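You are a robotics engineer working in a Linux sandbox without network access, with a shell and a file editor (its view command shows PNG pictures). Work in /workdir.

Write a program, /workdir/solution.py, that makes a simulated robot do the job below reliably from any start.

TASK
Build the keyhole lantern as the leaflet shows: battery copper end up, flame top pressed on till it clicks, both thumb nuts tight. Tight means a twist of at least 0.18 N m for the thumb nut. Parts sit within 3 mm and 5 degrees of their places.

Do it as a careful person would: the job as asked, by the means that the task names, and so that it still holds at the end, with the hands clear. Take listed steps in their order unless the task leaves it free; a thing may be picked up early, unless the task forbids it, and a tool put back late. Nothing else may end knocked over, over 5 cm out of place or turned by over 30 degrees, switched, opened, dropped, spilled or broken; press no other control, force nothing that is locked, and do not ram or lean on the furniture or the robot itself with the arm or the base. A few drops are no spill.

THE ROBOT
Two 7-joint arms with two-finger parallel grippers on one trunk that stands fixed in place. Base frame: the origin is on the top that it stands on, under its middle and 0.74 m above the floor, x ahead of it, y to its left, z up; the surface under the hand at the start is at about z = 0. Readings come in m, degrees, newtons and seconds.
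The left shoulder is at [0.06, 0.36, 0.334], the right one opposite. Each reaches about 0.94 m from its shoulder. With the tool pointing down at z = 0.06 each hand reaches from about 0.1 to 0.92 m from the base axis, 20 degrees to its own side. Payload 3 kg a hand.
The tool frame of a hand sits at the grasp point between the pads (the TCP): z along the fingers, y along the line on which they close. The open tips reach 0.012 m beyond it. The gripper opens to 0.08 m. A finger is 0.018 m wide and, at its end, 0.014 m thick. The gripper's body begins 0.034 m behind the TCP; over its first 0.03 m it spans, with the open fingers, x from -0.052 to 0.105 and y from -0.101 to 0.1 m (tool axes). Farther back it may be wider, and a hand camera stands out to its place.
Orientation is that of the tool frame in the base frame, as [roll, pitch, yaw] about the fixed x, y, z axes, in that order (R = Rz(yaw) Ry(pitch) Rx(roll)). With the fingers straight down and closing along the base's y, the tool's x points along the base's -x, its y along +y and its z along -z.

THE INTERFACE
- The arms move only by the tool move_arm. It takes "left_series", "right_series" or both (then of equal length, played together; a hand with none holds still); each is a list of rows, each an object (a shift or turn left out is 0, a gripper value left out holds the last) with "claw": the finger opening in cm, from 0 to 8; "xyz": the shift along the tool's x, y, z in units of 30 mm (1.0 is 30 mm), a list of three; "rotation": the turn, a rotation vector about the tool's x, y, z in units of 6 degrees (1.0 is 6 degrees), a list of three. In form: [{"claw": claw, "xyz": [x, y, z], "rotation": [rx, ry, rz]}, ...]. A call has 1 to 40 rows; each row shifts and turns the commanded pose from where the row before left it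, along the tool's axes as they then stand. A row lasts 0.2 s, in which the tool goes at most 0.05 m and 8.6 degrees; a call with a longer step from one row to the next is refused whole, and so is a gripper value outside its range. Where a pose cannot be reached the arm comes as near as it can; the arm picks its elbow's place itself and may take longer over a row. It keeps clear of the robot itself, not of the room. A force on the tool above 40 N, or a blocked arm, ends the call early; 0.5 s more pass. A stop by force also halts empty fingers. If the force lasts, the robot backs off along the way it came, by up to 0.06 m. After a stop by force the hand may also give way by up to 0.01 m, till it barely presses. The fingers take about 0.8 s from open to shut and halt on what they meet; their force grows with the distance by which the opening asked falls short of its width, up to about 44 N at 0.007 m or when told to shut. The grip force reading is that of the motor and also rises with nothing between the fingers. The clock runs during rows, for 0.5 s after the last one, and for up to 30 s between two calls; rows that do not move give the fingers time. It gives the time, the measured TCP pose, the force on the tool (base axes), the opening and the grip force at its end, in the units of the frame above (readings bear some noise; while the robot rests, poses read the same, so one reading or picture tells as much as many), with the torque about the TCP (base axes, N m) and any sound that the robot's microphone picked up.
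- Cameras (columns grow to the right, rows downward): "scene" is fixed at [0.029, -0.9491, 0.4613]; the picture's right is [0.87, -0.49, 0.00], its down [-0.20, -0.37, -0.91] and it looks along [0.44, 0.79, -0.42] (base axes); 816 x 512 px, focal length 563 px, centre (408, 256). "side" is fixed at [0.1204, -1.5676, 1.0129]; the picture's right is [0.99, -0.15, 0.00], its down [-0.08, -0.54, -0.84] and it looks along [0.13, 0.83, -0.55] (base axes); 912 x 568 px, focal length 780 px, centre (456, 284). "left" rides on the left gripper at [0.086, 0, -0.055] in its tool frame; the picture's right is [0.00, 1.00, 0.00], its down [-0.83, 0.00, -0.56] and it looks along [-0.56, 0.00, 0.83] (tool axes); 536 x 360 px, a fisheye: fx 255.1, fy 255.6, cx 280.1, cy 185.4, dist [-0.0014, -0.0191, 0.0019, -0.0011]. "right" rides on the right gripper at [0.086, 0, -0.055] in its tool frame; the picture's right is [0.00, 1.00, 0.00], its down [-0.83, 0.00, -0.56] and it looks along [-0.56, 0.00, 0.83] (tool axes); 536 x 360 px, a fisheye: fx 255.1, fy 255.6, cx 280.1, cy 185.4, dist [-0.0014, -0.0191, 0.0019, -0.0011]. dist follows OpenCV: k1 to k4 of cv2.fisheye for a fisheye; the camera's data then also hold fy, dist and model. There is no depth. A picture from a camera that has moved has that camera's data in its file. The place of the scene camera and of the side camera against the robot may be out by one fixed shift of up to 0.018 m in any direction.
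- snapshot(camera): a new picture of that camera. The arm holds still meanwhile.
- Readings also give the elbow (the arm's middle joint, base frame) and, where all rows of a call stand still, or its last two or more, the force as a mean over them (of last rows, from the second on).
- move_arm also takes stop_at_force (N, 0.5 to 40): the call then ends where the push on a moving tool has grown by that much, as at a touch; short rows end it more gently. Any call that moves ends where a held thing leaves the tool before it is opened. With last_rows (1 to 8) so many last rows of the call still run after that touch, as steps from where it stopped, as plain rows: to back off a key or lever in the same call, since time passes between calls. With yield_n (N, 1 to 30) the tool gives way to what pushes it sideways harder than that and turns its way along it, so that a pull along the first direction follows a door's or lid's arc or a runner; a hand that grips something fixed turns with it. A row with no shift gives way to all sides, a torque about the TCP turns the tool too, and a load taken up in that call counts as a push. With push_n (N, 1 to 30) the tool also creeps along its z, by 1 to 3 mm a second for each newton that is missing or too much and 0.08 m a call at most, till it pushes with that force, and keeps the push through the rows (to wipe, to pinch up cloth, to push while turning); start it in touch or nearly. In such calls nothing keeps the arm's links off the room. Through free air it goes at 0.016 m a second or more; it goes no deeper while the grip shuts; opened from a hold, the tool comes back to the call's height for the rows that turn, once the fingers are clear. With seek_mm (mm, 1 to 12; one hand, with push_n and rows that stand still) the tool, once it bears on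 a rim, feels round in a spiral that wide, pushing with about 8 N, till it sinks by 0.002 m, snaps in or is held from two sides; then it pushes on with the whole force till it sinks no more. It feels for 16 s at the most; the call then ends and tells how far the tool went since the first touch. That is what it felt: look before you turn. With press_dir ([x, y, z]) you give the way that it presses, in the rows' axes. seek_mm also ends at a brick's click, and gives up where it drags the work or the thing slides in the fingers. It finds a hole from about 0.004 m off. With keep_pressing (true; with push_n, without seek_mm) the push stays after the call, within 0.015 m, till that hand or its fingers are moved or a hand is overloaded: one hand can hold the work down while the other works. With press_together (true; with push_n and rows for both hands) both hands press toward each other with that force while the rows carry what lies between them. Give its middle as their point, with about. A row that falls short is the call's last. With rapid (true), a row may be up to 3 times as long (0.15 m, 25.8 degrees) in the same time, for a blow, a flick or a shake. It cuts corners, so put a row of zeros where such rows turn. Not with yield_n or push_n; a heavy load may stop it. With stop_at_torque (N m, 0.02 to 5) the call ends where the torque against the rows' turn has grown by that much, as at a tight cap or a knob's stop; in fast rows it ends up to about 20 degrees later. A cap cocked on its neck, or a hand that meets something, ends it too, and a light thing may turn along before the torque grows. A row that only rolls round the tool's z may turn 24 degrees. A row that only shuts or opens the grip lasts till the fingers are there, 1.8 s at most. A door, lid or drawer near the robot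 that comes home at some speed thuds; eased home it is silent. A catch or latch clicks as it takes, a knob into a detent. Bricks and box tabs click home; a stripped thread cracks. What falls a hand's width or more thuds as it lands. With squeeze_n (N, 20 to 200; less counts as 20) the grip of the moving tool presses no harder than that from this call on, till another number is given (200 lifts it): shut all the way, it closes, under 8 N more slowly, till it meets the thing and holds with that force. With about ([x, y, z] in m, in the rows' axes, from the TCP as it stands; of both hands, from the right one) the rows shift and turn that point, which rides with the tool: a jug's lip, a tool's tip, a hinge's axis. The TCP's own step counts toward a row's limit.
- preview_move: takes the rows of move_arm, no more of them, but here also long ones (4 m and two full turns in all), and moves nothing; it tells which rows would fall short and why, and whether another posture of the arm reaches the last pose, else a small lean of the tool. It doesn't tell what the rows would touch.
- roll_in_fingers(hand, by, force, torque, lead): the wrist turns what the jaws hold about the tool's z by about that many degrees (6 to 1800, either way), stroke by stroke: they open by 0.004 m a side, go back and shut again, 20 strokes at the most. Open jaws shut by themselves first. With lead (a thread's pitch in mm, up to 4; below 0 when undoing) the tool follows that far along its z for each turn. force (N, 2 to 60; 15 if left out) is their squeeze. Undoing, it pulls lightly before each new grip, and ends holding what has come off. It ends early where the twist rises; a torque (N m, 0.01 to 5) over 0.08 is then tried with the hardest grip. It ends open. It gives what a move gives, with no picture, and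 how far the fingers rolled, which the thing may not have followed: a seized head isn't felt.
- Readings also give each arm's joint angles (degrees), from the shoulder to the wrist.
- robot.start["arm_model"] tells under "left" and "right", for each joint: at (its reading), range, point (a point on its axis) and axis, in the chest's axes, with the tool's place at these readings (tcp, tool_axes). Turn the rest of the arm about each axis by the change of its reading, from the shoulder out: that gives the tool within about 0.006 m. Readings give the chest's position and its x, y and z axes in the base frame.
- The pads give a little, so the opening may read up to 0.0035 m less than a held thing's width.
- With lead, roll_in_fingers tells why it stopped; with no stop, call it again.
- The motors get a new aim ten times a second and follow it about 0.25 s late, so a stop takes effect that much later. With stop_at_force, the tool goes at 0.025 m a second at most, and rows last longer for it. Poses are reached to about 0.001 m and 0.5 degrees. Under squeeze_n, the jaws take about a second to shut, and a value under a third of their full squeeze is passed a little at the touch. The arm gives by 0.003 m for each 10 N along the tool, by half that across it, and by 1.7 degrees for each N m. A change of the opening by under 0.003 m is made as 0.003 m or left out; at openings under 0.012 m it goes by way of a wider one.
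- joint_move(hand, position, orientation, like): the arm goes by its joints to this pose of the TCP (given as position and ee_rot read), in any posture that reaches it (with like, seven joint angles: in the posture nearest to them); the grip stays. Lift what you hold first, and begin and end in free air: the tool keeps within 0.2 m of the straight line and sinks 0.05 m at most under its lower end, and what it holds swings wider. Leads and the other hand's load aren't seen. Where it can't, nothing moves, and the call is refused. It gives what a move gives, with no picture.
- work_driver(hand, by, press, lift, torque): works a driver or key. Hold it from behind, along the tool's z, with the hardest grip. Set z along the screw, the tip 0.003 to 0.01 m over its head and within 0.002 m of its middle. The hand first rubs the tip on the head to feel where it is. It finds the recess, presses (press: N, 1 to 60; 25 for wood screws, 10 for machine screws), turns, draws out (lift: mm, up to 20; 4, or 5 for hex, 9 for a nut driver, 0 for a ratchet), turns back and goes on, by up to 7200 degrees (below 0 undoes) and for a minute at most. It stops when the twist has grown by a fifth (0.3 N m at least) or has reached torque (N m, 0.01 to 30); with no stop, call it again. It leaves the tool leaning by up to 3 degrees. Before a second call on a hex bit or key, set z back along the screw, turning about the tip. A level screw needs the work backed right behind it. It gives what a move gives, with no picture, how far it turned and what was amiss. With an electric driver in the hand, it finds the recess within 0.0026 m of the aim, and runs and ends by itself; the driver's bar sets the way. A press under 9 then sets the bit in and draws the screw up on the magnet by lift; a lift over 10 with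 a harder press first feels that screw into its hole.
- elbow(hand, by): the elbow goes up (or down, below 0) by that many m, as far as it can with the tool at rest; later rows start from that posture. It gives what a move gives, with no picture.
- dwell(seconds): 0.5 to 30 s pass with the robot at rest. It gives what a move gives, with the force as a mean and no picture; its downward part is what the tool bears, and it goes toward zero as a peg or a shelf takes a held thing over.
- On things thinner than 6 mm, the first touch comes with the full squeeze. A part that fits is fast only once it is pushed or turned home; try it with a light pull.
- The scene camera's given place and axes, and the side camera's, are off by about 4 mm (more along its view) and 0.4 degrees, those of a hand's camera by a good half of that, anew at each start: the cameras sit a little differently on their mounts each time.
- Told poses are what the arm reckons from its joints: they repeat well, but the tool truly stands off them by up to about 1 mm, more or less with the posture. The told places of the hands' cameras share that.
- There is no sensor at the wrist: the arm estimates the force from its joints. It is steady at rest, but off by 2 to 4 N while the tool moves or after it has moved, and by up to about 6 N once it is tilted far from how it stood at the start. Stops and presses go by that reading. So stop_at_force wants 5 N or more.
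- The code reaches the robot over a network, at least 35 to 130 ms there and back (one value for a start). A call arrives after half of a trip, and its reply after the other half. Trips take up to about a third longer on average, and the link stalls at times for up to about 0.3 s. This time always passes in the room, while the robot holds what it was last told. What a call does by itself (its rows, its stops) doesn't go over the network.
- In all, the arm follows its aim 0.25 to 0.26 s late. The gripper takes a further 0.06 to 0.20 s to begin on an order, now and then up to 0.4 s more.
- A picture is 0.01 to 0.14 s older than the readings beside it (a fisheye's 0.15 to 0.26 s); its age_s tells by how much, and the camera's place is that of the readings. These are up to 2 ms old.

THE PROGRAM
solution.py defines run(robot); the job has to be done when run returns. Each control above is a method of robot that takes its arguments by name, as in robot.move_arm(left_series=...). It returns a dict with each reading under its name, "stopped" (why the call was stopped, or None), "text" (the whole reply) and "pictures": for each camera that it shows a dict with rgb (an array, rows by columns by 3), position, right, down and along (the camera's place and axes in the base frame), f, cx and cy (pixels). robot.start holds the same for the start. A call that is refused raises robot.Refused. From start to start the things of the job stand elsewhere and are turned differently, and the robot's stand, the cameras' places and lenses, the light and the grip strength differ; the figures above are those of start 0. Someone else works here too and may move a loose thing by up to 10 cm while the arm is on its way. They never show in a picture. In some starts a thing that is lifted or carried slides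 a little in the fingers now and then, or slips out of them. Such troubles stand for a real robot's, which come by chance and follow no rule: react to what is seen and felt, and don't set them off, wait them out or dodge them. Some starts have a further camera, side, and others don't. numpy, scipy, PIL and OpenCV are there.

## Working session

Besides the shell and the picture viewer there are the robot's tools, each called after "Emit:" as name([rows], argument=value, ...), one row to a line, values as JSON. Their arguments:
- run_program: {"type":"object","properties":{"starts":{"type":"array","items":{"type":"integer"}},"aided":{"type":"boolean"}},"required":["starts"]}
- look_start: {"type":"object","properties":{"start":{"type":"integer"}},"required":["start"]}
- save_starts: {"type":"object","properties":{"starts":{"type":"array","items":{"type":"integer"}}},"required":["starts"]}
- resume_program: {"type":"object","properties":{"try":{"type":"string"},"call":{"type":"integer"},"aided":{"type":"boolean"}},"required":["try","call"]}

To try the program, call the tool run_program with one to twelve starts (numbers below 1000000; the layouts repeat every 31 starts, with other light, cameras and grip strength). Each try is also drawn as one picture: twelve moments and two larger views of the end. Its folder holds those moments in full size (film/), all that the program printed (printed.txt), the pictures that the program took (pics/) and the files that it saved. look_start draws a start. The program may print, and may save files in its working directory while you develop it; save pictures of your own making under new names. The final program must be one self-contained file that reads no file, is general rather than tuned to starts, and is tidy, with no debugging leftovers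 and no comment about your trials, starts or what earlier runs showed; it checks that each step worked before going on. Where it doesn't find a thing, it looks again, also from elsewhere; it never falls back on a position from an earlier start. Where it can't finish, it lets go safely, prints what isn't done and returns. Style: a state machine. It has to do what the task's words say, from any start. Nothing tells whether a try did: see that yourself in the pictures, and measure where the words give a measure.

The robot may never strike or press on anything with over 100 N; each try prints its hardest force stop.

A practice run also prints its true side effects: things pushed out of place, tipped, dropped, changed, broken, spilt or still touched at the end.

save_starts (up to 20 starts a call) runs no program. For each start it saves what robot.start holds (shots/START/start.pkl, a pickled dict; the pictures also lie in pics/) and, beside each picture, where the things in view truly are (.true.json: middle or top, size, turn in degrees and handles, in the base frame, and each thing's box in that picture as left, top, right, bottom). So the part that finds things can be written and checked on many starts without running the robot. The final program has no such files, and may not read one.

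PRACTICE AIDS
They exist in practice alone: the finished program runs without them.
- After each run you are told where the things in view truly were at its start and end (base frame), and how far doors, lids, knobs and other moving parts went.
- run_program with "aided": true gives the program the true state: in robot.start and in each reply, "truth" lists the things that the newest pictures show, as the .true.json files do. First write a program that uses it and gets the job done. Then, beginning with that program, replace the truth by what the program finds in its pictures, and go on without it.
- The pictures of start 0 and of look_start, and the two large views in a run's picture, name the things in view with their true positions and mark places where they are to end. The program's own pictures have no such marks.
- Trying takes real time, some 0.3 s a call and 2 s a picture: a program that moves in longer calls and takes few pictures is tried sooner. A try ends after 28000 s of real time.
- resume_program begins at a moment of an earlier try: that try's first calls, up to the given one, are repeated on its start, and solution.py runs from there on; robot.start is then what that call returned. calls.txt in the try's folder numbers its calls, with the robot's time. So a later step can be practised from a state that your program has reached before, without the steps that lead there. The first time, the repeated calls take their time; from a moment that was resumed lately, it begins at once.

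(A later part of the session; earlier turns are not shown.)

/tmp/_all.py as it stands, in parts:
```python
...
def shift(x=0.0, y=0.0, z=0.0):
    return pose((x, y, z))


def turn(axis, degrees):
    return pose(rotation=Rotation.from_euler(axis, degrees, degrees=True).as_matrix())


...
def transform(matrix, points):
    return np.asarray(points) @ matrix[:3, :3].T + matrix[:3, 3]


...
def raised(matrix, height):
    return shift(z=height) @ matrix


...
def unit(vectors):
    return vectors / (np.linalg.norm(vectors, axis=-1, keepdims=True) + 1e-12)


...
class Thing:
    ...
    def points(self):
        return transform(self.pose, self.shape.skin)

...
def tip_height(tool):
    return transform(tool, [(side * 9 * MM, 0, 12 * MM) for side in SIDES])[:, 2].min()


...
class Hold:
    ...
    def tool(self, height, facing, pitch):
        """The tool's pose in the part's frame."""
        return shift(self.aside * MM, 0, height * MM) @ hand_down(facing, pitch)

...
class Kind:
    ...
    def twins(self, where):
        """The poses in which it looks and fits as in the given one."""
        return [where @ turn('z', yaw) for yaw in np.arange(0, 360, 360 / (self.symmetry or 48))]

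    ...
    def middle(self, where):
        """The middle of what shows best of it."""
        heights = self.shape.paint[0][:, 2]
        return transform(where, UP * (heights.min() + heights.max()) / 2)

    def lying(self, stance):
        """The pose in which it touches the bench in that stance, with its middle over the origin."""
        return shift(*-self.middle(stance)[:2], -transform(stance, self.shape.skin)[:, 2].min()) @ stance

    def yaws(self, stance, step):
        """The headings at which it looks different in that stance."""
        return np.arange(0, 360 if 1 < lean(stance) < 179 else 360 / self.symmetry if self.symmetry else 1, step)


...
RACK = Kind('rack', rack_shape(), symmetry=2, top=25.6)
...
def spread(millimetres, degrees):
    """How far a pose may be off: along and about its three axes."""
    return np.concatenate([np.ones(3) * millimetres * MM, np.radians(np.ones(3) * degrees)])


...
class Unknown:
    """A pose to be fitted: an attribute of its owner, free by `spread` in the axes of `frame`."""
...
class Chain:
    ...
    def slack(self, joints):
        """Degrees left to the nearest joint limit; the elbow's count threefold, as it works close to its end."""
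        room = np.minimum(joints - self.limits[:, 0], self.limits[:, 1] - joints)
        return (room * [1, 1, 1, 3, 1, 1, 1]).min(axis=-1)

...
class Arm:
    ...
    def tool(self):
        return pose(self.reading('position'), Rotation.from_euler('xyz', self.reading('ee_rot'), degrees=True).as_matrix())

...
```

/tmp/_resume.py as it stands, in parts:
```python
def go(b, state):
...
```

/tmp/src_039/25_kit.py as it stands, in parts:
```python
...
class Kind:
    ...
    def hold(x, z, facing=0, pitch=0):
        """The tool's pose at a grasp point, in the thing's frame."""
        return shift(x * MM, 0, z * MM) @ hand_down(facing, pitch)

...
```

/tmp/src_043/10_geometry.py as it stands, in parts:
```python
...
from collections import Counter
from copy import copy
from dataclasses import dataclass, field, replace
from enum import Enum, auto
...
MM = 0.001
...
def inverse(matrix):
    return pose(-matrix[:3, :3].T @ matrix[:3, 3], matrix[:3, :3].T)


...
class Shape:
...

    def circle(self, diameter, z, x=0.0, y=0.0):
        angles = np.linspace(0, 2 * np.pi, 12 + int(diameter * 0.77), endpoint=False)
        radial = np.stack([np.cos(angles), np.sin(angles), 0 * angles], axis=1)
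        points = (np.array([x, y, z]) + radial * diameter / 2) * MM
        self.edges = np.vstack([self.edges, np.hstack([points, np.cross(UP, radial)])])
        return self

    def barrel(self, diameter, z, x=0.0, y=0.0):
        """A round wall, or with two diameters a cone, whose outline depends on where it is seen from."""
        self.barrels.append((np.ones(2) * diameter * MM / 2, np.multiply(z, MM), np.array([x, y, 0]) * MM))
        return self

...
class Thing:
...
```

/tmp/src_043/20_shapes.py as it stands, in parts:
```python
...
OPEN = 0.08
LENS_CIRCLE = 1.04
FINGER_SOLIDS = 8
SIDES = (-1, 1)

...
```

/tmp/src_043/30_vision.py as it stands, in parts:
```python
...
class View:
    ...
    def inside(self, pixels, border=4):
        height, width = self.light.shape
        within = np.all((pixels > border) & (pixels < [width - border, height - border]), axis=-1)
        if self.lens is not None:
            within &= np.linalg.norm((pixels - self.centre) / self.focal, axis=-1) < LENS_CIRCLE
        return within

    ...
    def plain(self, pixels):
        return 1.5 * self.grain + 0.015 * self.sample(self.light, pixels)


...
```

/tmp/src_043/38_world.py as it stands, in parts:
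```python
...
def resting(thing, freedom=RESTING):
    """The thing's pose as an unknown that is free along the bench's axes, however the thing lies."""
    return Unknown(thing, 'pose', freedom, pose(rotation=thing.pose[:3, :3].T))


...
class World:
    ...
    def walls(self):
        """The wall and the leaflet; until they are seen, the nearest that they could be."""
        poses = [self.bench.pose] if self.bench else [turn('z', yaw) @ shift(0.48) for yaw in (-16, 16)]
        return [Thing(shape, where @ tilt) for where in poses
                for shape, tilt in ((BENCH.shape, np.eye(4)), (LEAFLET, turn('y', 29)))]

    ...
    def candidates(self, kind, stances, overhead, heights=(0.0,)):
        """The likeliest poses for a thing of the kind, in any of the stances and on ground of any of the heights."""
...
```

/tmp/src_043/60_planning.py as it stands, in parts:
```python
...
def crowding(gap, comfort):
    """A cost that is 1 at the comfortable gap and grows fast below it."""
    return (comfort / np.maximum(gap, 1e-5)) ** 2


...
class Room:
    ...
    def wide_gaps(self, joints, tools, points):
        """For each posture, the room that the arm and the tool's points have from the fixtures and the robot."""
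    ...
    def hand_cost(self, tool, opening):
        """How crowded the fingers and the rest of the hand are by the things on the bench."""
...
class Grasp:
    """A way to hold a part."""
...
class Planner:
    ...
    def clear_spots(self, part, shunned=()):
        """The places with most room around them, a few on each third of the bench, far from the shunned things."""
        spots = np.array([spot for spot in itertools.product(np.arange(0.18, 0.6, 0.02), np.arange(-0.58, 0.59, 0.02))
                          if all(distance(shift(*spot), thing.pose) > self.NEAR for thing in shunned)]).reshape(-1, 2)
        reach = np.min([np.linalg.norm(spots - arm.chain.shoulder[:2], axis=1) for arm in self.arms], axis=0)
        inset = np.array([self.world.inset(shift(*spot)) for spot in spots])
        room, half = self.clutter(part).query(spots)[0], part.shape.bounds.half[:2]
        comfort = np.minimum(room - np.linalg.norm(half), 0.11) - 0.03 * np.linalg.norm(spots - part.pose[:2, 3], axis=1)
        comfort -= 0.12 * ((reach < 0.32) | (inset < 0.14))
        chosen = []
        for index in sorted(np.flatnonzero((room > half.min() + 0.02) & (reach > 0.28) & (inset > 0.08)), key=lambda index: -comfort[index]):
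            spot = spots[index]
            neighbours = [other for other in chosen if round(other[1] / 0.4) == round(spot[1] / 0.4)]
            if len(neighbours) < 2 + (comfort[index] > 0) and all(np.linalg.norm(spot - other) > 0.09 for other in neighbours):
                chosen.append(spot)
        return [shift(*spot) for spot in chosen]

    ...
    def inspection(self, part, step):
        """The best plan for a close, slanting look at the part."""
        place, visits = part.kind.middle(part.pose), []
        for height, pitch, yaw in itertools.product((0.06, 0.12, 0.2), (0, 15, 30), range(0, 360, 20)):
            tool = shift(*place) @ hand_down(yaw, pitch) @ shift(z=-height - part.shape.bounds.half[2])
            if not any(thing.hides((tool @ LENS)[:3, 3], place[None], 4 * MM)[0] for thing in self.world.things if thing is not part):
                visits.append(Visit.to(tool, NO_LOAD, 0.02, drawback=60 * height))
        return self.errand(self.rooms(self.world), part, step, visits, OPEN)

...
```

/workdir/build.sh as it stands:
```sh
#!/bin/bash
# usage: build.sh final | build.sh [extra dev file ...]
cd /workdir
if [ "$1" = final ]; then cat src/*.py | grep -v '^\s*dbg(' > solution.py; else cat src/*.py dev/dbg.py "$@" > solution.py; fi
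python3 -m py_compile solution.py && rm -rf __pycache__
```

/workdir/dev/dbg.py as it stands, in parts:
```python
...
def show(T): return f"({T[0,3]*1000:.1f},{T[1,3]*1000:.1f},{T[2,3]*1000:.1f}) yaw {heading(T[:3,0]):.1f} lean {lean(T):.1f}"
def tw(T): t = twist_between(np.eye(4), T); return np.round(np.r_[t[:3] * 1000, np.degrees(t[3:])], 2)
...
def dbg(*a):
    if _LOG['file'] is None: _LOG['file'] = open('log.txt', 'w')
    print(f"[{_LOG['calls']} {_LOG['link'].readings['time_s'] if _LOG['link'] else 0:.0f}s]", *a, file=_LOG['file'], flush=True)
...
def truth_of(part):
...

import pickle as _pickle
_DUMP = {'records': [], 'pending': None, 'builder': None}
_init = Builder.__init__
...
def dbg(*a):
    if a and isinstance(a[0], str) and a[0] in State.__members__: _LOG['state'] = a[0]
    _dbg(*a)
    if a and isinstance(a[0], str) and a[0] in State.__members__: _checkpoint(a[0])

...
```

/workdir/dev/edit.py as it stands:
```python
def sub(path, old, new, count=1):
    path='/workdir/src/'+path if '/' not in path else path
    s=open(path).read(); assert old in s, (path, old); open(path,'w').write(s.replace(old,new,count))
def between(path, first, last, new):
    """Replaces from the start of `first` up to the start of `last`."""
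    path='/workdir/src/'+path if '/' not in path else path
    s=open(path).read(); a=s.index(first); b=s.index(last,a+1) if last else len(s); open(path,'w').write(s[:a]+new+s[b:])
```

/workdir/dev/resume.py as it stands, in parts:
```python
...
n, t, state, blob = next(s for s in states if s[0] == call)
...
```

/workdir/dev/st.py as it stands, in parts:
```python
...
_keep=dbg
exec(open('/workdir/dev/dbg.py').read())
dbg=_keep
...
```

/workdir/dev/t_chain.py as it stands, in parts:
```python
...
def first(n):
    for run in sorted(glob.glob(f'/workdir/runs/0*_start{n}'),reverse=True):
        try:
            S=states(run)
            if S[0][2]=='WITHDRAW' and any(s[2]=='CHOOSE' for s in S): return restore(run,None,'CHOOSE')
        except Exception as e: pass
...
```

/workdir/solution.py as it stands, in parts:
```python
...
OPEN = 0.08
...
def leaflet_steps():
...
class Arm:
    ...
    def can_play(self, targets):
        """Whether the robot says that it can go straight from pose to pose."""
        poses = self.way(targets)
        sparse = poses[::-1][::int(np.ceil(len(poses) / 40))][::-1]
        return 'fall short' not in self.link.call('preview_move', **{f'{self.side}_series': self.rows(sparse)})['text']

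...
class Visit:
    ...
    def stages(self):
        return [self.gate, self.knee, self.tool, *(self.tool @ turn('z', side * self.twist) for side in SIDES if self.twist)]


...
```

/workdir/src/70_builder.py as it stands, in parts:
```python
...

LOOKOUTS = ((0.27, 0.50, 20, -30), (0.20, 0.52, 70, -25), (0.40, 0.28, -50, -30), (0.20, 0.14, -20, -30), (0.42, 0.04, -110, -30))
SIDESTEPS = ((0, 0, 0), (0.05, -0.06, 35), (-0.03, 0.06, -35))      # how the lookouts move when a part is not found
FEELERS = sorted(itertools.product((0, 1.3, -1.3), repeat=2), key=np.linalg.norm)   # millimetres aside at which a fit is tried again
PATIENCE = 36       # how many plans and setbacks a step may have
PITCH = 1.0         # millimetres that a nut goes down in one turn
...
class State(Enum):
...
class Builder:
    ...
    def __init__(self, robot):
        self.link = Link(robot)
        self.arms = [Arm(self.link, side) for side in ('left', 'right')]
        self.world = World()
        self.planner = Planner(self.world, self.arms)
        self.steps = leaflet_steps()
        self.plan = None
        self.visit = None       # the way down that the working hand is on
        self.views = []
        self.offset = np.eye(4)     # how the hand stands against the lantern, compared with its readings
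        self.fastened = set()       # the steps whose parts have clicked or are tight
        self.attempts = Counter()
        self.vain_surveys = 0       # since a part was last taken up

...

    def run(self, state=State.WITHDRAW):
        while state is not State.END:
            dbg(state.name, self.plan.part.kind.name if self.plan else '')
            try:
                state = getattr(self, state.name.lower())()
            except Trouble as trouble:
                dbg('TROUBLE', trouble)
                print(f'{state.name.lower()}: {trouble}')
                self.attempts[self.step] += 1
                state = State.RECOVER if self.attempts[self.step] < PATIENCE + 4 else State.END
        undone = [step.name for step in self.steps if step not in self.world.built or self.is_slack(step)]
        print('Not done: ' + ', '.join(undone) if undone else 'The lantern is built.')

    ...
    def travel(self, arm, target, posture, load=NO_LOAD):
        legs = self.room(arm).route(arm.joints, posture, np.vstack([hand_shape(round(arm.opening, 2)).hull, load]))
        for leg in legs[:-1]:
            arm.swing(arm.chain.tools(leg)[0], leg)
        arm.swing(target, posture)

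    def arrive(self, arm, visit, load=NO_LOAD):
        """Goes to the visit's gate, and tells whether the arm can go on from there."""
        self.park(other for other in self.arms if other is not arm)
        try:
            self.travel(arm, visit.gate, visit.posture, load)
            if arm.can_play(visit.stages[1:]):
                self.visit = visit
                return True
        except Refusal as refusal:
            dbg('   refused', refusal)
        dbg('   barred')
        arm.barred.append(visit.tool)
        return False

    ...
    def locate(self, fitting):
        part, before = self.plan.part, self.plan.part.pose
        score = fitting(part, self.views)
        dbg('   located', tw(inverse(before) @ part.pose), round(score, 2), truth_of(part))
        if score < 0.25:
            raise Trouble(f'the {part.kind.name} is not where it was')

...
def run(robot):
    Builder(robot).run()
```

```bash
cd /workdir && cat src/30_vision.py src/35_search.py
```

```text
# ---------------------------------------------------------------- pictures

# Each colour as log(red / green), log(blue / green) and log(green), against the bench top: means, then spreads.
COLOURS = {
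    'amber': ((0.58, -0.65, -0.2), (0.2, 0.45, 0.7)),
    'black': ((0.04, -0.03, -1.15), (0.12, 0.11, 0.5)),
    'brass': ((0.35, -0.76, -0.1), (0.105, 0.36, 0.85)),
    'copper': ((0.49, -0.42, -0.35), (0.14, 0.25, 0.8)),
    'dark wood': ((0.47, -0.25, -0.85), (0.09, 0.1, 0.6)),
    'grey wood': ((0.28, -0.15, -0.2), (0.05, 0.07, 0.55)),
    'pale wood': ((0.28, -0.24, 0.1), (0.055, 0.1, 0.6)),
    'red': ((0.71, 0.0, -0.3), (0.15, 0.08, 0.5)),
    'red wood': ((0.41, -0.11, -0.2), (0.08, 0.07, 0.5)),
    'steel': ((0.12, 0.1, 0.3), (0.05, 0.075, 0.7)),
    'tan wood': ((0.37, -0.25, 0.0), (0.07, 0.085, 0.55)),
    'wax': ((0.16, -0.05, 0.25), (0.055, 0.075, 0.65)),
}


def tint(rgb):
    red, green, blue = np.moveaxis(np.log(np.maximum(rgb, 0) + 4), -1, 0)
    return np.stack([red - green, blue - green, green], axis=-1)


def likeness(tints, colour):
    mean, deviation = np.array(COLOURS[colour], np.float32)
    return 1 / (1 + (np.square((tints - mean) / deviation).sum(axis=-1) / 6) ** 3)


def told_pose(picture):
    axes = np.array([picture['right'], picture['down'], picture['along']], float).T
    return pose(picture['position'], Rotation.from_matrix(axes).as_matrix())


class Camera:
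    """What is learnt of a camera: where it truly sits against its told place, and how it shows the bench top."""

    def __init__(self):
        self.mount = np.eye(4)
        self.bench_tint = np.zeros(3, np.float32)

    def align(self, views):
        """Finds the mount from where the pictures show the fingers."""
        found = []
        for offset in itertools.product((-2, 0, 2), (-2, 0, 2), (-4, 0, 4)):
            self.mount = np.eye(4)
            unknown = Unknown(self, 'mount', MOUNTING)
            unknown.move(np.array([*offset, 0, 0, 0]) * MM)
            fit([], views, [], [unknown], (6, 3, 2), fingers=True)
            found.append((sum(edge_support(view.hand, [view], []) for view in views), self.mount))
        self.mount = max(found, key=lambda pair: pair[0])[1]

    def balance(self, views):
        spots = np.array(list(itertools.product(np.arange(0.1, 0.5, 0.01), np.arange(-0.5, 0.5, 0.01), [0.0])))
        tints = np.vstack([tint(view.sample(view.rgb, view.project(spots[view.sees(spots, [])]))) for view in views])
        self.bench_tint = np.median(tints[tints[:, 0] < np.percentile(tints[:, 0], 50)], axis=0)


class View:
    """One picture, with what is needed to find edges and colours in it."""

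    def __init__(self, picture, camera, tool=None, opening=OPEN):
        self.told = told_pose(picture)
        self.camera = camera
        self.tool = tool
        self.hand = None if tool is None else Thing(jaws_shape(round(opening, 4)), tool)
        self.drift = np.eye(4)
        self.focal = np.array([picture['f'], picture.get('fy', picture['f'])])
        self.centre = np.array([picture['cx'], picture['cy']])
        self.lens = np.array(picture['dist']) if picture.get('model') == 'fisheye' else None
        self.rgb = np.asarray(picture['rgb'], np.float32)
        mixing = np.array([[0.35, 0.45, 0.2], [0.8, -0.8, 0.0], [0.25, 0.25, -0.5]], np.float32)
        self.smooth = cv2.GaussianBlur(self.rgb @ mixing.T, (0, 0), 0.7)
        self.slopes = [cv2.Scharr(self.smooth, -1, dx, 1 - dx, scale=1 / 32) for dx in (1, 0)]
        self.light = cv2.GaussianBlur(self.smooth[..., 0], (0, 0), 2.0)
        self.grain = float(np.median(np.linalg.norm(self.slopes[0], axis=2)[self.light > 15]))

    @property
    def pose(self):
        return self.told @ self.camera.mount @ self.drift

    def project(self, points):
        local = transform(inverse(self.pose), points)
        if self.lens is None:
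            return local[..., :2] / np.maximum(local[..., 2:], 1e-6) * self.focal + self.centre
        radius = np.hypot(local[..., 0], local[..., 1]) + 1e-12
        angle = np.arctan2(radius, local[..., 2])
        bent = angle * np.polyval([*self.lens[::-1], 1.0], np.minimum(angle, 1.5) ** 2)
        return local[..., :2] * (bent / radius)[..., None] * self.focal + self.centre

    def inside(self, pixels, border=4):
        height, width = self.light.shape
        within = np.all((pixels > border) & (pixels < [width - border, height - border]), axis=-1)
        if self.lens is not None:
            within &= np.linalg.norm((pixels - self.centre) / self.focal, axis=-1) < LENS_CIRCLE
        return within

    def sees(self, points, things, own=None):
        """Which of the points lie in the picture and are hidden neither by the things nor by the hand."""
        eye = self.pose[:3, 3]
        seen = self.inside(self.project(points))
        for thing in [*things, self.hand]:
            if thing is not None and seen.any():
                grown = -0.25 * MM if thing is own else 1.0 * MM if thing is self.hand else 0.0
                seen[seen] = ~thing.hides(eye, points[seen], grown)
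        return seen

    @staticmethod
    def sample(image, pixels, how=cv2.INTER_LINEAR):
        flat = pixels.reshape(-1, 2).astype(np.float32)
        padded = np.pad(flat, ((0, -len(flat) % 512), (0, 0))).reshape(-1, 512, 2)
        values = cv2.remap(image, padded, None, how, borderMode=cv2.BORDER_REPLICATE)
        return values.reshape(-1, *image.shape[2:])[:len(flat)].reshape(*pixels.shape[:-1], *image.shape[2:])

    def contrast(self, pixels, normals):
        """How plainly an edge runs through the pixels, square to the normals; 1 is just plain."""
        across, down = (self.sample(slope, pixels, cv2.INTER_CUBIC) for slope in self.slopes)
        step = np.linalg.norm(across * normals[..., :1] + down * normals[..., 1:], axis=-1)
        slant = np.linalg.norm(down * normals[..., :1] - across * normals[..., 1:], axis=-1)
        return np.sqrt(np.maximum(step ** 2 - slant ** 2, 0))

    def tints(self, pixels):
        return tint(self.sample(self.rgb, pixels)) - self.camera.bench_tint

    def plain(self, pixels):
        return 1.5 * self.grain + 0.015 * self.sample(self.light, pixels)


# ---------------------------------------------------------------- fitting shapes to edges

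class Trace:
    """The edges of one thing in one view, each with the picture's edges that lie near it."""

    def __init__(self, thing, view, scene, reach):
        self.thing, self.view = thing, view
        eye = view.pose[:3, 3]
        outline = thing.shape.outline(transform(inverse(thing.pose), eye))
        points = transform(thing.pose, outline[:, :3])
        tangents = outline[:, 3:] @ thing.pose[:3, :3].T
        others = [other for other in scene if other is not thing]
        self.shown = view.sees(points, [thing, *others], own=thing)
        self.shown &= np.abs((unit(points - eye) * tangents).sum(axis=1)) < 0.975
        self.local = outline[self.shown, :3]
        if not len(self):
            return
        self.pixels = view.project(points[self.shown])
        along = unit(view.project(points[self.shown] + MM * tangents[self.shown]) - self.pixels)
        self.normals = along[:, ::-1] * [1, -1]
        steps = np.arange(-reach - 1, reach + 1.1, 0.5)
        line = self.pixels[:, None] + steps[None, :, None] * self.normals[:, None]
        profile = np.mean([view.contrast(line + side * along[:, None], self.normals[:, None])
                           for side in (-1, 0, 1)], axis=0) / view.plain(self.pixels)[:, None]
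        before, peak, after = profile[:, :-2], profile[:, 1:-1], profile[:, 2:]
        bend = np.minimum(before - 2 * peak + after, -1e-6)
        self.places = steps[1:-1] + np.clip(0.25 * (before - after) / bend, -0.25, 0.25)
        self.strengths = np.where((peak >= before) & (peak > after) & (peak > 0.7), peak, 0)

    def __len__(self):
        return len(self.local)

    def misses(self, width):
        """Each point's distance in pixels from its likeliest edge, and the trust that edge earns."""
        points = transform(self.thing.pose, self.local)
        moved = ((self.view.project(points) - self.pixels) * self.normals).sum(axis=1)
        apart = self.places - moved[:, None]
        best = np.argmax(self.strengths ** 0.7 * np.exp(-0.5 * (apart / width) ** 2), axis=1)
        rows = np.arange(len(best))
        strength = self.strengths[rows, best] ** 2
        return apart[rows, best], strength / (strength + 2.0)

    def leverage(self, frame):
        """Pixels that each point moves across its edge for a twist of the thing in the given frame."""
        points = transform(self.thing.pose, self.local)
        here = self.view.project(points)
        slope = np.stack([((self.view.project(points + 1e-5 * axis) - here) * self.normals).sum(axis=1) / 1e-5
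                          for axis in frame[:3, :3].T], axis=1)
        return np.hstack([slope, np.cross(transform(inverse(frame), points), slope)])


def spread(millimetres, degrees):
    """How far a pose may be off: along and about its three axes."""
    return np.concatenate([np.ones(3) * millimetres * MM, np.radians(np.ones(3) * degrees)])


MOUNTING = spread((1.2, 1.2, 2.4), 0.25)


@dataclass
class Unknown:
    """A pose to be fitted: an attribute of its owner, free by `spread` in the axes of `frame`."""
    owner: object
    attribute: str
    spread: np.ndarray
    frame: np.ndarray = field(default_factory=lambda: np.eye(4))

    def __post_init__(self):
        self.start = getattr(self.owner, self.attribute).copy()
        self.twist = np.zeros(6)

    def move(self, step):
        self.twist = self.twist + step
        setattr(self.owner, self.attribute, nudged(self.start @ self.frame, self.twist) @ inverse(self.frame))

    def leverage(self, trace):
        if self.owner is trace.thing:
            return trace.leverage(trace.thing.pose @ self.frame)
        if self.owner is trace.view or self.owner is trace.view.camera:
            return -trace.leverage(trace.view.pose)
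        return np.zeros((len(trace), 6))


def fit(things, views, scene, unknowns, reaches=(6, 3, 2), fingers=False):
    """Moves the unknowns till the edges of the things, and of the fingers if asked, lie on the pictures' edges."""
    stiffness = np.concatenate([unknown.spread for unknown in unknowns]) ** -2
    for reach in reaches:
        traces = [trace for view in views for thing in [*things, *[view.hand] * fingers]
                  if len(trace := Trace(thing, view, scene, reach))]
        if not traces:
            return
        levers = np.vstack([np.hstack([unknown.leverage(trace) for unknown in unknowns]) for trace in traces])
        for width in reach * np.array([0.8, 0.6, 0.45, 0.4]):
            misses, trust = np.hstack([trace.misses(width) for trace in traces])
            weights = trust / (1 + (misses / (0.6 * width)) ** 2) ** 2
            twists = np.concatenate([unknown.twist for unknown in unknowns])
            step = np.linalg.solve(levers.T @ (levers * weights[:, None]) + np.diag(stiffness),
                                   levers.T @ (weights * misses) - stiffness * twists)
            for unknown, part in zip(unknowns, step.reshape(-1, 6)):
                unknown.move(part)


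def edge_support(thing, views, scene):
    """The share of the thing's edges in view that the pictures bear out; less where little of it is in view."""
    traces = [trace for view in views if len(trace := Trace(thing, view, scene, 2))]
    if not traces:
        return 0.0
    misses, trust = np.hstack([trace.misses(1.0) for trace in traces])
    enough = min(0.15 * len(views), 0.8) * len(thing.shape.edges)
    return float(np.sum(trust * np.exp(-0.5 * (misses / 0.8) ** 2)) / max(len(trust), enough))


def grip_support(part, view, scene):
    """Like edge_support, with each edge counting by how far it would move if the part slid between the pads."""
    trace = Trace(part, view, scene, 2)
    if not len(trace):
        return 0.0
    misses, trust = trace.misses(1.0)
    weights = np.linalg.norm(trace.leverage(view.tool)[:, [0, 2, 4]] * [1, 1, 20], axis=1)
    return float(np.average(trust * np.exp(-0.5 * misses ** 2), weights=weights))


def seen_grip(shape, grip, view, scene):
    """How a held part lies in the fingers: as it did, unless the view plainly shows it slid down or swivelled."""
    pads = view.tool[:3, 1]
    frame = pose(view.tool[:3, 3], unit(np.array([np.cross(pads, UP), pads, UP - pads * pads[2]])).T)
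    hold = inverse(frame) @ view.tool @ grip
    sliding = [(0, spread((0.1, 0.03, 2), 0.03), 0.08)]
    swivelling = [(tilt, spread((0.3, 0.03, 2), (0.03, 1, 0.03)), 0.2) for tilt in (0, -3, 3, -6, 6, -10, 10)]
    found = [(grip_support(Thing(shape, view.tool @ grip), view, scene), grip)]
    for down, (tilt, freedom, doubt) in itertools.product(range(-3, 19, 3), sliding + swivelling):
        part = Thing(shape, frame @ shift(z=-down * MM) @ turn('y', tilt) @ hold)
        fit([part], [view], scene, [Unknown(part, 'pose', freedom, inverse(hold))], (5, 3, 2))
        change = np.abs(twist_between(frame, part.pose @ inverse(hold))) / spread((25, 25, 200), 100)
        found.append((grip_support(part, view, scene) - doubt - change.sum(), inverse(view.tool) @ part.pose))
    dbg('   held', round(found[0][0], 2), *[f'{s:.2f} {tw(inverse(frame) @ view.tool @ g @ inverse(hold))[::2]}' for s, g in sorted(found[1:], key=lambda p: -p[0])[:1]])
    return max(found, key=lambda pair: pair[0])[1]


def colour_support(thing, views, scene):
    """How well the pictures show the thing's colours where they should be."""
    local, names = thing.shape.paint
    points, scores = transform(thing.pose, local), []
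    seen = [view.sees(points, [thing, *(other for other in scene if other is not thing)], own=thing) for view in views]
    for name in set(names):
        tints = np.vstack([view.tints(view.project(points[shown & (names == name)]))
                           for view, shown in zip(views, seen) if (shown & (names == name)).any()] or [np.zeros((0, 3))])
        if len(tints):
            scores.append(likeness(tints, name).mean())
    return float(np.mean(scores)) if scores else 0.0


# ---------------------------------------------------------------- finding things anywhere on the bench

class Overhead:
    """The views laid over level planes, where an edge or a colour adds up only at its true height."""

    CELL, STEP, DIRECTIONS = 2.5 * MM, 4 * MM, 12

    def __init__(self, views):
        self.views = views
        self.xs, self.ys = np.arange(-32, 288) * self.CELL, np.arange(-288, 288) * self.CELL
        self.edges = {}

    def blend(self, level, measure):
        """The mean over the views of a measure of their pixels at one height; views from straight above count most."""
        coarse = [axis.reshape(-1, 4).mean(axis=1) for axis in (self.xs, self.ys)]
        points = np.stack(np.meshgrid(*coarse, indexing='ij'), axis=-1)
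        points = np.dstack([points, np.full(points.shape[:2], level * self.STEP)])
        total, weights = 0, 1e-3
        for view in self.views:
            weight = view.sees(points, []) * np.maximum(unit(view.pose[:3, 3] - points)[..., 2], 0) ** 4
            weight, pixels = (cv2.resize(array.astype(np.float32), None, fx=4, fy=4) for array in (weight, view.project(points)))
            total, weights = total + weight * measure(view, pixels), weights + weight
        return total / weights

    @staticmethod
    def doubled_slopes(view, pixels):
        """Each cell's edge as a complex number: twice the angle across it, and its plainness up to 1."""
        flat = view.sample(view.smooth, pixels)
        along_x, along_y = (cv2.Scharr(flat, -1, dy, 1 - dy, scale=1 / 32) for dy in (0, 1))
        doubled = np.square(along_x + 1j * along_y).sum(axis=2)
        return doubled / (np.abs(doubled) + (2 * view.grain + 0.03 * flat[..., 0]) ** 2)

    def response(self, level, cue):
        """How well each cell shows a colour, given by name, or an edge, given by the number of its direction."""
        if isinstance(cue, str):
            return self.blend(level, lambda view, pixels: likeness(view.tints(pixels), cue))
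        if level not in self.edges:
            self.edges[level] = self.blend(level, self.doubled_slopes)
        along = -np.exp(-2j * np.pi * cue / self.DIRECTIONS)
        return cv2.dilate(np.maximum((self.edges[level] * along).real, 0).astype(np.float32), np.ones((2, 2), np.uint8))

    @staticmethod
    def top_view(thing):
        """A few of the level edges, and of the coloured points, that show from straight above."""
        eye = np.array([0.001, 0.002, 50.0])
        outline = thing.shape.outline(transform(inverse(thing.pose), eye))
        points, tangents = transform(thing.pose, outline[:, :3]), outline[:, 3:] @ thing.pose[:3, :3].T
        shown = ~thing.hides(eye, points + UP * MM, 0.1 * MM) | ~thing.hides(eye, points + 4 * UP * MM, 0.1 * MM)
        shown &= (np.abs(tangents[:, 2]) < 0.8) & (outline[:, 2] < 0.16)
        edges = list(zip(points[shown], np.arctan2(tangents[shown, 1], tangents[shown, 0])))
        local, names = thing.shape.paint
        points = transform(thing.pose, local)
        shown = ~thing.hides(eye, points + UP * MM, 0.1 * MM)
        colours = list(zip(points[shown], names[shown].tolist()))
        return [[cues[i] for i in np.unique(np.linspace(0, len(cues), count, endpoint=False).astype(int))] if cues else []
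                for cues, count in ((edges, 70), (colours, 25))]

    def places(self, thing, yaws, count, allowed):
        """The likeliest poses of a thing that rests as it does now, but shifted from the origin and turned."""
        edges, colours = self.top_view(thing)
        responses = {}

        def mean(cues, spin):
            total = np.zeros((len(self.xs), len(self.ys)), np.float32)
            for point, cue in cues:
                if not isinstance(cue, str):
                    cue = round((cue + np.radians(heading(spin[:3, 0]))) / np.pi * self.DIRECTIONS) % self.DIRECTIONS
                key = round(point[2] / self.STEP), cue
                if key not in responses:
                    responses[key] = self.response(*key)
                offsets = np.round(transform(spin, point)[:2] / self.CELL).astype(int)
                here, there = (tuple(slice(max(n, 0), min(n, 0) or None) for n in sign * offsets) for sign in (-1, 1))
                total[here] += responses[key][there]
            return total / len(cues) if cues else 1.0

        best, best_yaw = np.zeros((2, len(self.xs), len(self.ys)), np.float32)
        for yaw in yaws:
            score = mean(edges, turn('z', yaw)) * mean(colours, turn('z', yaw))
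            best_yaw[score > best] = yaw
            best = np.maximum(best, score)
        peaks = np.argwhere((best == ndimage.maximum_filter(best, 9)) & (best > 0.02))
        peaks = sorted(peaks, key=lambda peak: -best[tuple(peak)])
        poses = (shift(self.xs[row], self.ys[column]) @ turn('z', best_yaw[row, column]) @ thing.pose for row, column in peaks)
        return list(itertools.islice(filter(allowed, poses), count))
```

```bash
cd /workdir && cat dev/edit.py && grep -n "\.run(" dev/*.py | head -20; grep -n "View(" dev/*.py | head; python3 -m pyflakes --version; python3 -m ruff --version; python3 -m pylint --version
```

```text
def sub(path, old, new, count=1):
    path='/workdir/src/'+path if '/' not in path else path
    s=open(path).read(); assert old in s, (path, old); open(path,'w').write(s.replace(old,new,count))
def between(path, first, last, new):
    """Replaces from the start of `first` up to the start of `last`."""
    path='/workdir/src/'+path if '/' not in path else path
    s=open(path).read(); a=s.index(first); b=s.index(last,a+1) if last else len(s); open(path,'w').write(s[:a]+new+s[b:])
dev/mk.py:7:open('/tmp/_h.py','w').write(out); subprocess.run(['bash','/workdir/build.sh','/tmp/_h.py'])
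dev/resume.py:11:extra = open(sys.argv[3]).read() if len(sys.argv) > 3 else 'def go(b, state): b.run(state)\n'
dev/resume.py:13:subprocess.run(['bash', '/workdir/build.sh', '/tmp/_resume.py'])
dev/x_fall.py:14:    b.run()
dev/x_fall.py:35:    b.run()
dev/x_fall.py:49:    b.run()
dev/x_nuts.py:9:    b.run()
dev/x_torque.py:34:    b.run()
dev/lib.py:20:    v=View(pic,camera,tool,opening); v.name=path; return v
dev/looks.py:13:        v=View(load_pic(fs[k]),c,r['tool'],r['opening']); v.name=fs[k]; v.drift=np.eye(4); r['view']=v
dev/looks.py:80:        v=View(load_pic(fs[k]),c,r['tool'],r['opening']); v.name=fs[k]; told=v.pose; v.drift=r['drift']; r['view']=v
python3.13: No module named pyflakes
python3.13: No module named ruff
python3.13: No module named pylint
```

```bash
cd /workdir && cat > dev/lint.py <<'E'
import ast, sys, re, collections
src=open('/workdir/solution.py').read(); t=ast.parse(src)
words=collections.Counter(re.findall(r'[A-Za-z_]\w*', re.sub(r'#.*|"""[\s\S]*?"""','',src)))
for n in ast.walk(t):
    if isinstance(n,(ast.FunctionDef,ast.ClassDef)) and words[n.name]<2 and words[n.name.upper()]<2 and not n.name.startswith('__'): print('unused def',n.name)
    if isinstance(n,ast.FunctionDef):
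        st={x.id for x in ast.walk(n) if isinstance(x,ast.Name) and isinstance(x.ctx,ast.Store)}|{a.arg for a in n.args.args}|{x.name for x in ast.walk(n) if isinstance(x,ast.ExceptHandler) and x.name}
        ld={x.id for x in ast.walk(n) if isinstance(x,ast.Name) and isinstance(x.ctx,ast.Load)}
        if st-ld-{'_','self','cls'}: print('unused local',n.name,st-ld-{'_'})
        if 'self' in st and 'self' not in ld: print('no self',n.name)
for n in t.body:
    if isinstance(n,ast.Assign):
        for x in ast.walk(n):
            if isinstance(x,ast.Name) and isinstance(x.ctx,ast.Store) and words[x.id]<2: print('unused global',x.id)
    if isinstance(n,(ast.Import,ast.ImportFrom)):
        for a in n.names:
            if words[a.asname or a.name]<2: print('unused import',a.name)
st={x.attr for x in ast.walk(t) if isinstance(x,ast.Attribute) and isinstance(x.ctx,ast.Store)}
ld={x.attr for x in ast.walk(t) if isinstance(x,ast.Attribute) and isinstance(x.ctx,ast.Load)}
print('attrs never read',st-ld)
# optional parameters never passed
calls=collections.defaultdict(list)
for n in ast.walk(t):
    if isinstance(n,ast.Call): calls[getattr(n.func,'attr',getattr(n.func,'id',None))].append(n)
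def check(n,name,skip):
    args=[a.arg for a in n.args.args][skip:]; k=len(args)-len(n.args.defaults)
    for i,a in enumerate(args):
        if i>=k:
            used=[len(c.args)>i or any(w.arg in (a,None) for w in c.keywords) or any(isinstance(x,ast.Starred) for x in c.args) for c in calls[name]]
            if not any(used): print('default never overridden',name,a)
            elif all(used): print('default never used',name,a)
for n in t.body:
    if isinstance(n,ast.FunctionDef): check(n,n.name,0)
    if isinstance(n,ast.ClassDef):
        for m in n.body:
            if isinstance(m,ast.FunctionDef): check(m,n.name if m.name=='__init__' else m.name,int(bool(m.args.args) and m.args.args[0].arg in('self','cls')))
print(len(src.split('\n')),'lines; longest',max(map(len,src.split('\n'))), [i+1 for i,l in enumerate(src.split('\n')) if len(l)>140])
E
python3 - <<'E'
exec(open('/workdir/dev/edit.py').read())
sub('70_builder.py','''    def run(self, state=State.WITHDRAW):
        while state is not State.END:
            dbg(state.name, self.plan.part.kind.name if self.plan else '')
            try:
                state = getattr(self, state.name.lower())()
            except Trouble as trouble:
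                dbg('TROUBLE', trouble)
                print(f'{state.name.lower()}: {trouble}')
                self.attempts[self.step] += 1
                state = State.RECOVER if self.attempts[self.step] < PATIENCE + 4 else State.END
''','''    def run(self):
        while self.state is not State.END:
            dbg(self.state.name, self.plan.part.kind.name if self.plan else '')
            try:
                self.state = getattr(self, self.state.name.lower())()
            except Trouble as trouble:
                dbg('TROUBLE', trouble)
                print(f'{self.state.name.lower()}: {trouble}')
                self.attempts[self.step] += 1
                self.state = State.RECOVER if self.attempts[self.step] < PATIENCE + 4 else State.END
''')
sub('70_builder.py','''        self.steps = leaflet_steps()
''','''        self.steps = leaflet_steps()
        self.state = State.WITHDRAW
''')
sub('70_builder.py','''        try:
            self.travel(arm, visit.gate, visit.posture, load)
            if arm.can_play(visit.stages[1:]):
                self.visit = visit
                return True
        except Refusal as refusal:
            dbg('   refused', refusal)
''','''        with suppress(Refusal):
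            self.travel(arm, visit.gate, visit.posture, load)
            if arm.can_play(visit.stages[1:]):
                self.visit = visit
                return True
''')
sub('10_geometry.py','from copy import copy\n','from contextlib import suppress\nfrom copy import copy\n')
sub('70_builder.py','''        part, before = self.plan.part, self.plan.part.pose
        score = fitting(part, self.views)
        dbg('   located', tw(inverse(before) @ part.pose), round(score, 2), truth_of(part))
''','''        part = self.plan.part
        dbg('   expected', show(before := part.pose))
        score = fitting(part, self.views)
        dbg('   located', tw(inverse(before) @ part.pose), round(score, 2), truth_of(part))
''')
sub('30_vision.py','def __init__(self, picture, camera, tool=None, opening=OPEN):','def __init__(self, picture, camera, tool, opening):')
sub('30_vision.py','self.hand = None if tool is None else Thing(','self.hand = Thing(')
sub('30_vision.py','if thing is not None and seen.any():','if seen.any():')
sub('30_vision.py','"""How plainly an edge runs through the pixels, square to the normals; 1 is just plain."""','"""How strong an edge runs through the pixels, square to the normals."""')
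sub('30_vision.py','''    def plain(self, pixels):
''','''    def plain(self, pixels):
        """The contrast at which an edge just stands out from the grain."""
''')
sub('/workdir/dev/resume.py',"def go(b, state): b.run(state)","def go(b, state): b.state = state; b.run()")
sub('/workdir/dev/dbg.py',"import pickle as _pickle\n","Refusal.__init__ = lambda self, text: dbg('   refused', text)\nimport pickle as _pickle\n")
E
bash build.sh final && python3 dev/lint.py; grep -n "sees(" solution.py
```

```text
attrs never read set()
default never overridden circle y
default never overridden barrel y
default never overridden inside border
default never used fit reaches
default never used glide step
2355 lines; longest 145 [1099, 1634, 1650, 1739, 2127]
655:        tints = np.vstack([tint(view.sample(view.rgb, view.project(spots[view.sees(spots, [])]))) for view in views])
698:    def sees(self, points, things, own=None):
742:        self.shown = view.sees(points, [thing, *others], own=thing)
872:    seen = [view.sees(points, [thing, *(other for other in scene if other is not thing)], own=thing) for view in views]
900:            weight = view.sees(points, []) * np.maximum(unit(view.pose[:3, 3] - points)[..., 2], 0) ** 4
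```

```bash
cd /workdir && python3 - <<'E'
exec(open('/workdir/dev/edit.py').read())
sub('10_geometry.py','def circle(self, diameter, z, x=0.0, y=0.0):','def circle(self, diameter, z, x=0.0):')
sub('10_geometry.py','points = (np.array([x, y, z]) + radial','points = (np.array([x, 0, z]) + radial')
sub('10_geometry.py','def barrel(self, diameter, z, x=0.0, y=0.0):','def barrel(self, diameter, z, x=0.0):')
sub('10_geometry.py','np.multiply(z, MM), np.array([x, y, 0]) * MM','np.multiply(z, MM), np.array([x, 0, 0]) * MM')
sub('30_vision.py','''    def inside(self, pixels, border=4):
        height, width = self.light.shape
        within = np.all((pixels > border) & (pixels < [width - border, height - border]), axis=-1)''','''    def inside(self, pixels):
        height, width = self.light.shape
        within = np.all((pixels > BORDER) & (pixels < [width - BORDER, height - BORDER]), axis=-1)''')
sub('20_shapes.py','LENS_CIRCLE = 1.04\n','')
sub('20_shapes.py','FINGER_SOLIDS = 8\n',"FINGER_SOLIDS = 8   # the first so many solids of a hand's shape are its fingers\n")
sub('30_vision.py','''# Each colour as''','''BORDER = 4          # pixels at a picture's rim that are not used
LENS_CIRCLE = 1.04  # how far from its middle a fisheye's picture is lit, in focal lengths

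# Each colour as''')
sub('30_vision.py','unknowns, reaches=(6, 3, 2), fingers=False)','unknowns, reaches, fingers=False)')
E
bash build.sh final; grep -n "glide(" solution.py | cut -c1-140; awk 'length>130' solution.py | wc -l; awk 'length>120' solution.py | wc -l; awk 'length>130 {print FILENAME": "$0}' src/*.py | grep -v 'dbg('
```

```text
1320:def glide(start, end, step=0.03, swing=7.0):
1400:        return [between for pair in zip([self.aim, *targets], targets) for between in glide(*pair)]
1409:        reply = self.play(glide(self.aim, target, pace), stop_at_force=force)
1553:                    swept = np.vstack([transform(tool, np.vstack([load, hull])) for tool in glide(visit.knee, visit.gate, 0.02)])
2270:        arm.move(*glide(arm.aim, arm.aim @ shift(z=-0.03), 6 * MM), raised(arm.aim @ shift(z=-0.03), 0.02))
12
63
src/38_world.py:         return [spot @ turn('z', yaw) @ kind.lying(stance) for stance in kind.stances for yaw in kind.yaws(stance, 180 if kind.symmetry else 20)]
src/38_world.py:         poses = [twin for where in itertools.islice(self.candidates(RACK, [np.eye(4)], overhead), 2) for twin in RACK.twins(where)]
src/60_planning.py:             costs = np.maximum(costs, crowding(self.wide_gaps(joints, tools, hull), 20 * MM) + crowding(self.chain.slack(joints), 10.0))
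src/60_planning.py:                     cost = max(cost, *(costs[index] + self.hand_cost(raised(visit.tool, up), opening) for up in (0.02, 0.04, 0.06)))
src/60_planning.py:     return raised(tool, max(tool[2, 3] - 12 * MM, transform(part.pose, part.shape.hull)[:, 2].min() + hold.clearance * MM) - tip_height(tool))
src/60_planning.py:             yield Grasp((slant / 20) ** 2 + (roll / 5) ** 2 + rank, options, (hold.width, hold.width + abs(roll) / 7), turn(hold.axis, roll))
src/60_planning.py:         tools = [shift(*unit(tool[:2, 0]) * aside * MM) @ tool @ shift(y=(across.min() + across.max()) / 2) for aside in (0, -4, 4)]
src/60_planning.py:         return cKDTree(np.vstack([thing.points()[:, :2] for thing in [*self.world.things, self.world.walls[1]] if thing is not part]))
src/60_planning.py:         for index in sorted(np.flatnonzero((room > half.min() + 0.02) & (reach > 0.28) & (inset > 0.08)), key=lambda index: -comfort[index]):
src/60_planning.py:             if not any(thing.hides((tool @ LENS)[:3, 3], place[None], 4 * MM)[0] for thing in self.world.things if thing is not part):
src/70_builder.py: FEELERS = sorted(itertools.product((0, 1.3, -1.3), repeat=2), key=np.linalg.norm)   # millimetres aside at which a fit is tried again
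src/70_builder.py:         unknowns = [Unknown(view, 'drift', spread(1.0, 0.1)), *(resting(thing, spread((0.4, 0.4, 0.2), (0.2, 0.2, 0.5))) for thing in loose)]
```

```bash
cd /workdir && python3 - <<'E'
exec(open('/workdir/dev/edit.py').read())
sub('38_world.py',"kind.lying(stance) for stance in kind.stances for yaw in kind.yaws(stance, 180","kind.lying(stance)\n                for stance in kind.stances for yaw in kind.yaws(stance, 180")
sub('38_world.py',"""        poses = [twin for where in itertools.islice(self.candidates(RACK, [np.eye(4)], overhead), 2) for twin in RACK.twins(where)]
""","""        likeliest = itertools.islice(self.candidates(RACK, [np.eye(4)], overhead), 2)
        poses = [twin for where in likeliest for twin in RACK.twins(where)]
""")
sub('60_planning.py',"""            costs = np.maximum(costs, crowding(self.wide_gaps(joints, tools, hull), 20 * MM) + crowding(self.chain.slack(joints), 10.0))
""","""            cramp = crowding(self.chain.slack(joints), 10.0)
            costs = np.maximum(costs, crowding(self.wide_gaps(joints, tools, hull), 20 * MM) + cramp)
""")
sub('60_planning.py',"""                    cost = max(cost, *(costs[index] + self.hand_cost(raised(visit.tool, up), opening) for up in (0.02, 0.04, 0.06)))
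""","""                    above = max(self.hand_cost(raised(visit.tool, up), opening) for up in (0.02, 0.04, 0.06))
                    cost = max(cost, costs[index] + above)
""")
sub('60_planning.py',"""    return raised(tool, max(tool[2, 3] - 12 * MM, transform(part.pose, part.shape.hull)[:, 2].min() + hold.clearance * MM) - tip_height(tool))
""","""    floor = transform(part.pose, part.shape.hull)[:, 2].min() + hold.clearance * MM
    return raised(tool, max(tool[2, 3] - 12 * MM, floor) - tip_height(tool))
""")
sub('60_planning.py',"""            yield Grasp((slant / 20) ** 2 + (roll / 5) ** 2 + rank, options, (hold.width, hold.width + abs(roll) / 7), turn(hold.axis, roll))
""","""            cost = (slant / 20) ** 2 + (roll / 5) ** 2 + rank
            yield Grasp(cost, options, (hold.width, hold.width + abs(roll) / 7), turn(hold.axis, roll))
""")
sub('60_planning.py',"""        tools = [shift(*unit(tool[:2, 0]) * aside * MM) @ tool @ shift(y=(across.min() + across.max()) / 2) for aside in (0, -4, 4)]
""","""        centred = tool @ shift(y=(across.min() + across.max()) / 2)
        tools = [shift(*unit(tool[:2, 0]) * aside * MM) @ centred for aside in (0, -4, 4)]
""")
sub('60_planning.py',"""        return cKDTree(np.vstack([thing.points()[:, :2] for thing in [*self.world.things, self.world.walls[1]] if thing is not part]))
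""","""        others = [thing for thing in [*self.world.things, self.world.walls[1]] if thing is not part]
        return cKDTree(np.vstack([thing.points()[:, :2] for thing in others]))
""")
sub('60_planning.py',"""        chosen = []
        for index in sorted(np.flatnonzero((room > half.min() + 0.02) & (reach > 0.28) & (inset > 0.08)), key=lambda index: -comfort[index]):
""","""        chosen, possible = [], (room > half.min() + 0.02) & (reach > 0.28) & (inset > 0.08)
        for index in sorted(np.flatnonzero(possible), key=lambda index: -comfort[index]):
""")
sub('60_planning.py',"""        place, visits = part.kind.middle(part.pose), []
""","""        place, visits = part.kind.middle(part.pose), []
        others = [thing for thing in self.world.things if thing is not part]
""")
sub('60_planning.py',"place[None], 4 * MM)[0] for thing in self.world.things if thing is not part):","place[None], 4 * MM)[0] for thing in others):")
between('70_builder.py','LOOKOUTS =','PATIENCE =','''# The camera's x and y, and the hand's yaw and pitch, for a survey; and how they change when a part is not found.
LOOKOUTS = ((0.27, 0.50, 20, -30), (0.20, 0.52, 70, -25), (0.40, 0.28, -50, -30), (0.20, 0.14, -20, -30), (0.42, 0.04, -110, -30))
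SIDESTEPS = ((0, 0, 0), (0.05, -0.06, 35), (-0.03, 0.06, -35))

# Millimetres to the side at which a fit is tried again, the nearest first.
FEELERS = sorted(itertools.product((0, 1.3, -1.3), repeat=2), key=np.linalg.norm)

''')
sub('70_builder.py',"""        unknowns = [Unknown(view, 'drift', spread(1.0, 0.1)), *(resting(thing, spread((0.4, 0.4, 0.2), (0.2, 0.2, 0.5))) for thing in loose)]
""",'''        """Finds the hand's offset from the things in view; the loose ones may have moved within their play."""
        play = spread((0.4, 0.4, 0.2), (0.2, 0.2, 0.5))
        unknowns = [Unknown(view, 'drift', spread(1.0, 0.1)), *(resting(thing, play) for thing in loose)]
''')
E
bash build.sh final && python3 dev/lint.py; cat dev/t_first.py; (time timeout 500 python3 dev/t_first.py runs/043_start31) 2>&1 | tail -8 | cut -c1-300
```

```text
attrs never read set()
default never used glide step
2372 lines; longest 130 []
"""usage: t_first.py RUN ...  replays the first survey of a run and plans the first step."""
exec(open('/workdir/dev/st.py').read())
import time,sys,os
def dbg(*a):
    if a[0]=='search' and os.environ.get('V'): print('  ',*a)
for run in sys.argv[1:]:
    run='runs/'+run; S=states(run)
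    i=[i for i,s in enumerate(S) if s[2]=='SURVEY'][0]; end=S[i+1][0] if i+1<len(S) else 1e9
    b=restore(run,S[i][0],'SURVEY'); recs,_=load_looks(run,lambda r:S[i][0]<r['call']<=end)
    views=[r['view'] for r in recs]
    t=time.time()
    for cam in {v.camera for v in views}:
        own=[v for v in views if v.camera is cam]; cam.align(own); cam.balance(own)
    b.world.take_stock(views,b.step)
    print(run,round(time.time()-t),[(t.kind.name,show(t.pose)) for t in b.world.things[1:] if lean(t.pose)>1 or (abs(t.pose[2,3])>0.002 and t.kind not in (POST,PANEL))],len(b.world.things),{k.name:len(v) for k,v in b.world.hunches.items()})
    p=b.planner.next_plan(b.step); print(p.goal.name,p.cost)
    run='runs/'+run; S=states(run)
                       ~~~~~~^^^^^
  File "<string>", line 8, in states
FileNotFoundError: [Errno 2] No such file or directory: 'runs/runs/043_start31/states.pkl'

real	0m0.486s
user	0m0.599s
sys	0m0.061s
```

```bash
cd /workdir && (time timeout 500 python3 dev/t_chain.py 1 16 12) 2>&1 | tail -6 | cut -c1-200; grep -n -B12 -A22 "force" runs/043_start39/log.txt | grep -B14 -A20 TROUBLE | head -60 | cut -c1-190
```

```text
16 44 handle* r 1/2
12 109 dish* l 3/13 | handle* r 2/2 | thumb nu* r 1/12

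real	2m33.589s
user	2m24.352s
sys	0m9.035s
```

```bash
cd /workdir && (time timeout 500 python3 dev/t_first.py 043_start31) 2>&1 | tail -8 | cut -c1-300; grep -n "40 N\|above 40\|stopped" runs/043_start39/log.txt | head -8 | cut -c1-200; sed -n '/plan candle body/,/plan battery/p' runs/043_start39/log.txt | cut -c1-190 | tail -24
```

```text
runs/043_start31 24 [] 22 {}
battery 4.068259918109286

real	0m56.796s
user	0m57.350s
sys	0m0.886s
74:[71 134s]    stopped: stopped in row 5 (left hand): the force on the tool changed by as much as was asked; the commanded pose now li
100:[100 185s]    stopped: stopped in row 6 (left hand): the force on the tool passed its limit at 40 N (the readings are from after the 
123:[127 256s]    stopped: stopped in row 12 (right hand): the force on the tool changed by as much as was asked; the commanded pose now 
243:[271 492s]    stopped: stopped in row 6 (right hand): the force on the tool changed by as much as was asked; the commanded pose now l
296:[336 595s]    stopped: stopped in row 10 (right hand): the force on the tool changed by as much as was asked; the commanded pose now 
472:[550 913s]    stopped: stopped in row 12 (right hand): the force on the tool changed by as much as was asked; the commanded pose now 
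495:[580 960s]    stopped: stopped in row 16 (left hand): the force on the tool changed by as much as was asked; the commanded pose now l
674:[786 1312s]    stopped: the twist at the wrist rose to the torque asked for
[82 159s]    located [ 1.5  -0.    0.68 -0.   -0.    0.  ] 0.74 
[82 159s] GRASP candle body
[86 164s]    located [-0.59  0.14  0.85  0.   -0.    0.  ] 0.66 
[88 166s]    width 0.0354 43.7 [0.2 0.6 0.6]
[88 166s]    gripped [ 0.92  0.13 -0.3  -0.13 -0.21 -0.11] 
[89 169s] CARRY candle body
[89 169s]    place (292.4,-49.4,55.6) yaw -59.5 lean 165.3 2.0
[89 169s]    route 12 3.7
[91 173s] ALIGN candle body
[94 177s]    held 0.64 0.62 [0.01 0.16 0.  ]
[94 177s]    sighted 
[94 177s]    drift [ 0.22  0.3  -0.89] [-0.04  0.    0.  ] [array([ 0.1, -0. ,  0.1,  0. , -0. ,  0. ])]
[98 181s]    held 0.68 0.66 [0.01 0.16 0.  ]
[98 181s]    sighted 
[98 181s]    drift [ 0.11  0.51 -0.98] [-0.03 -0.03  0.06] [array([-0. , -0. ,  0.1,  0. , -0. ,  0. ])]
[99 183s] INSERT candle body
[100 185s]    stopped: stopped in row 6 (left hand): the force on the tool passed its limit at 40 N (the readings are from after the 
[100 185s]    inserted 0 0.9 0.0 [-0.32  0.09 -0.82 -0.06  1.01  0.18] 
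[100 185s] RELEASE candle body
[102 187s] CHECK candle body
[104 188s]    drift [-0.36  0.62 -0.89] [-0.06  0.02  0.03] []
[104 188s]    checked [ 1.11  0.44  0.   -0.01  0.03  0.  ] 0.78 
[105 190s] CHOOSE candle body
[105 190s] plan battery right (207.4,-463.3,49.2) yaw -37.5 lean 142.5 12.7
```

```bash
cd /workdir && bash build.sh final && grep -c "dbg\|truth\|open(" solution.py; rm -rf /tmp/src_046; cp -r src /tmp/src_046; md5sum solution.py; df -h /workdir | tail -1
```

```text
0
aba55f6969db82ca3593f523c44ac062  solution.py
/dev/vda        252G  5.9G   76G   8% /
```

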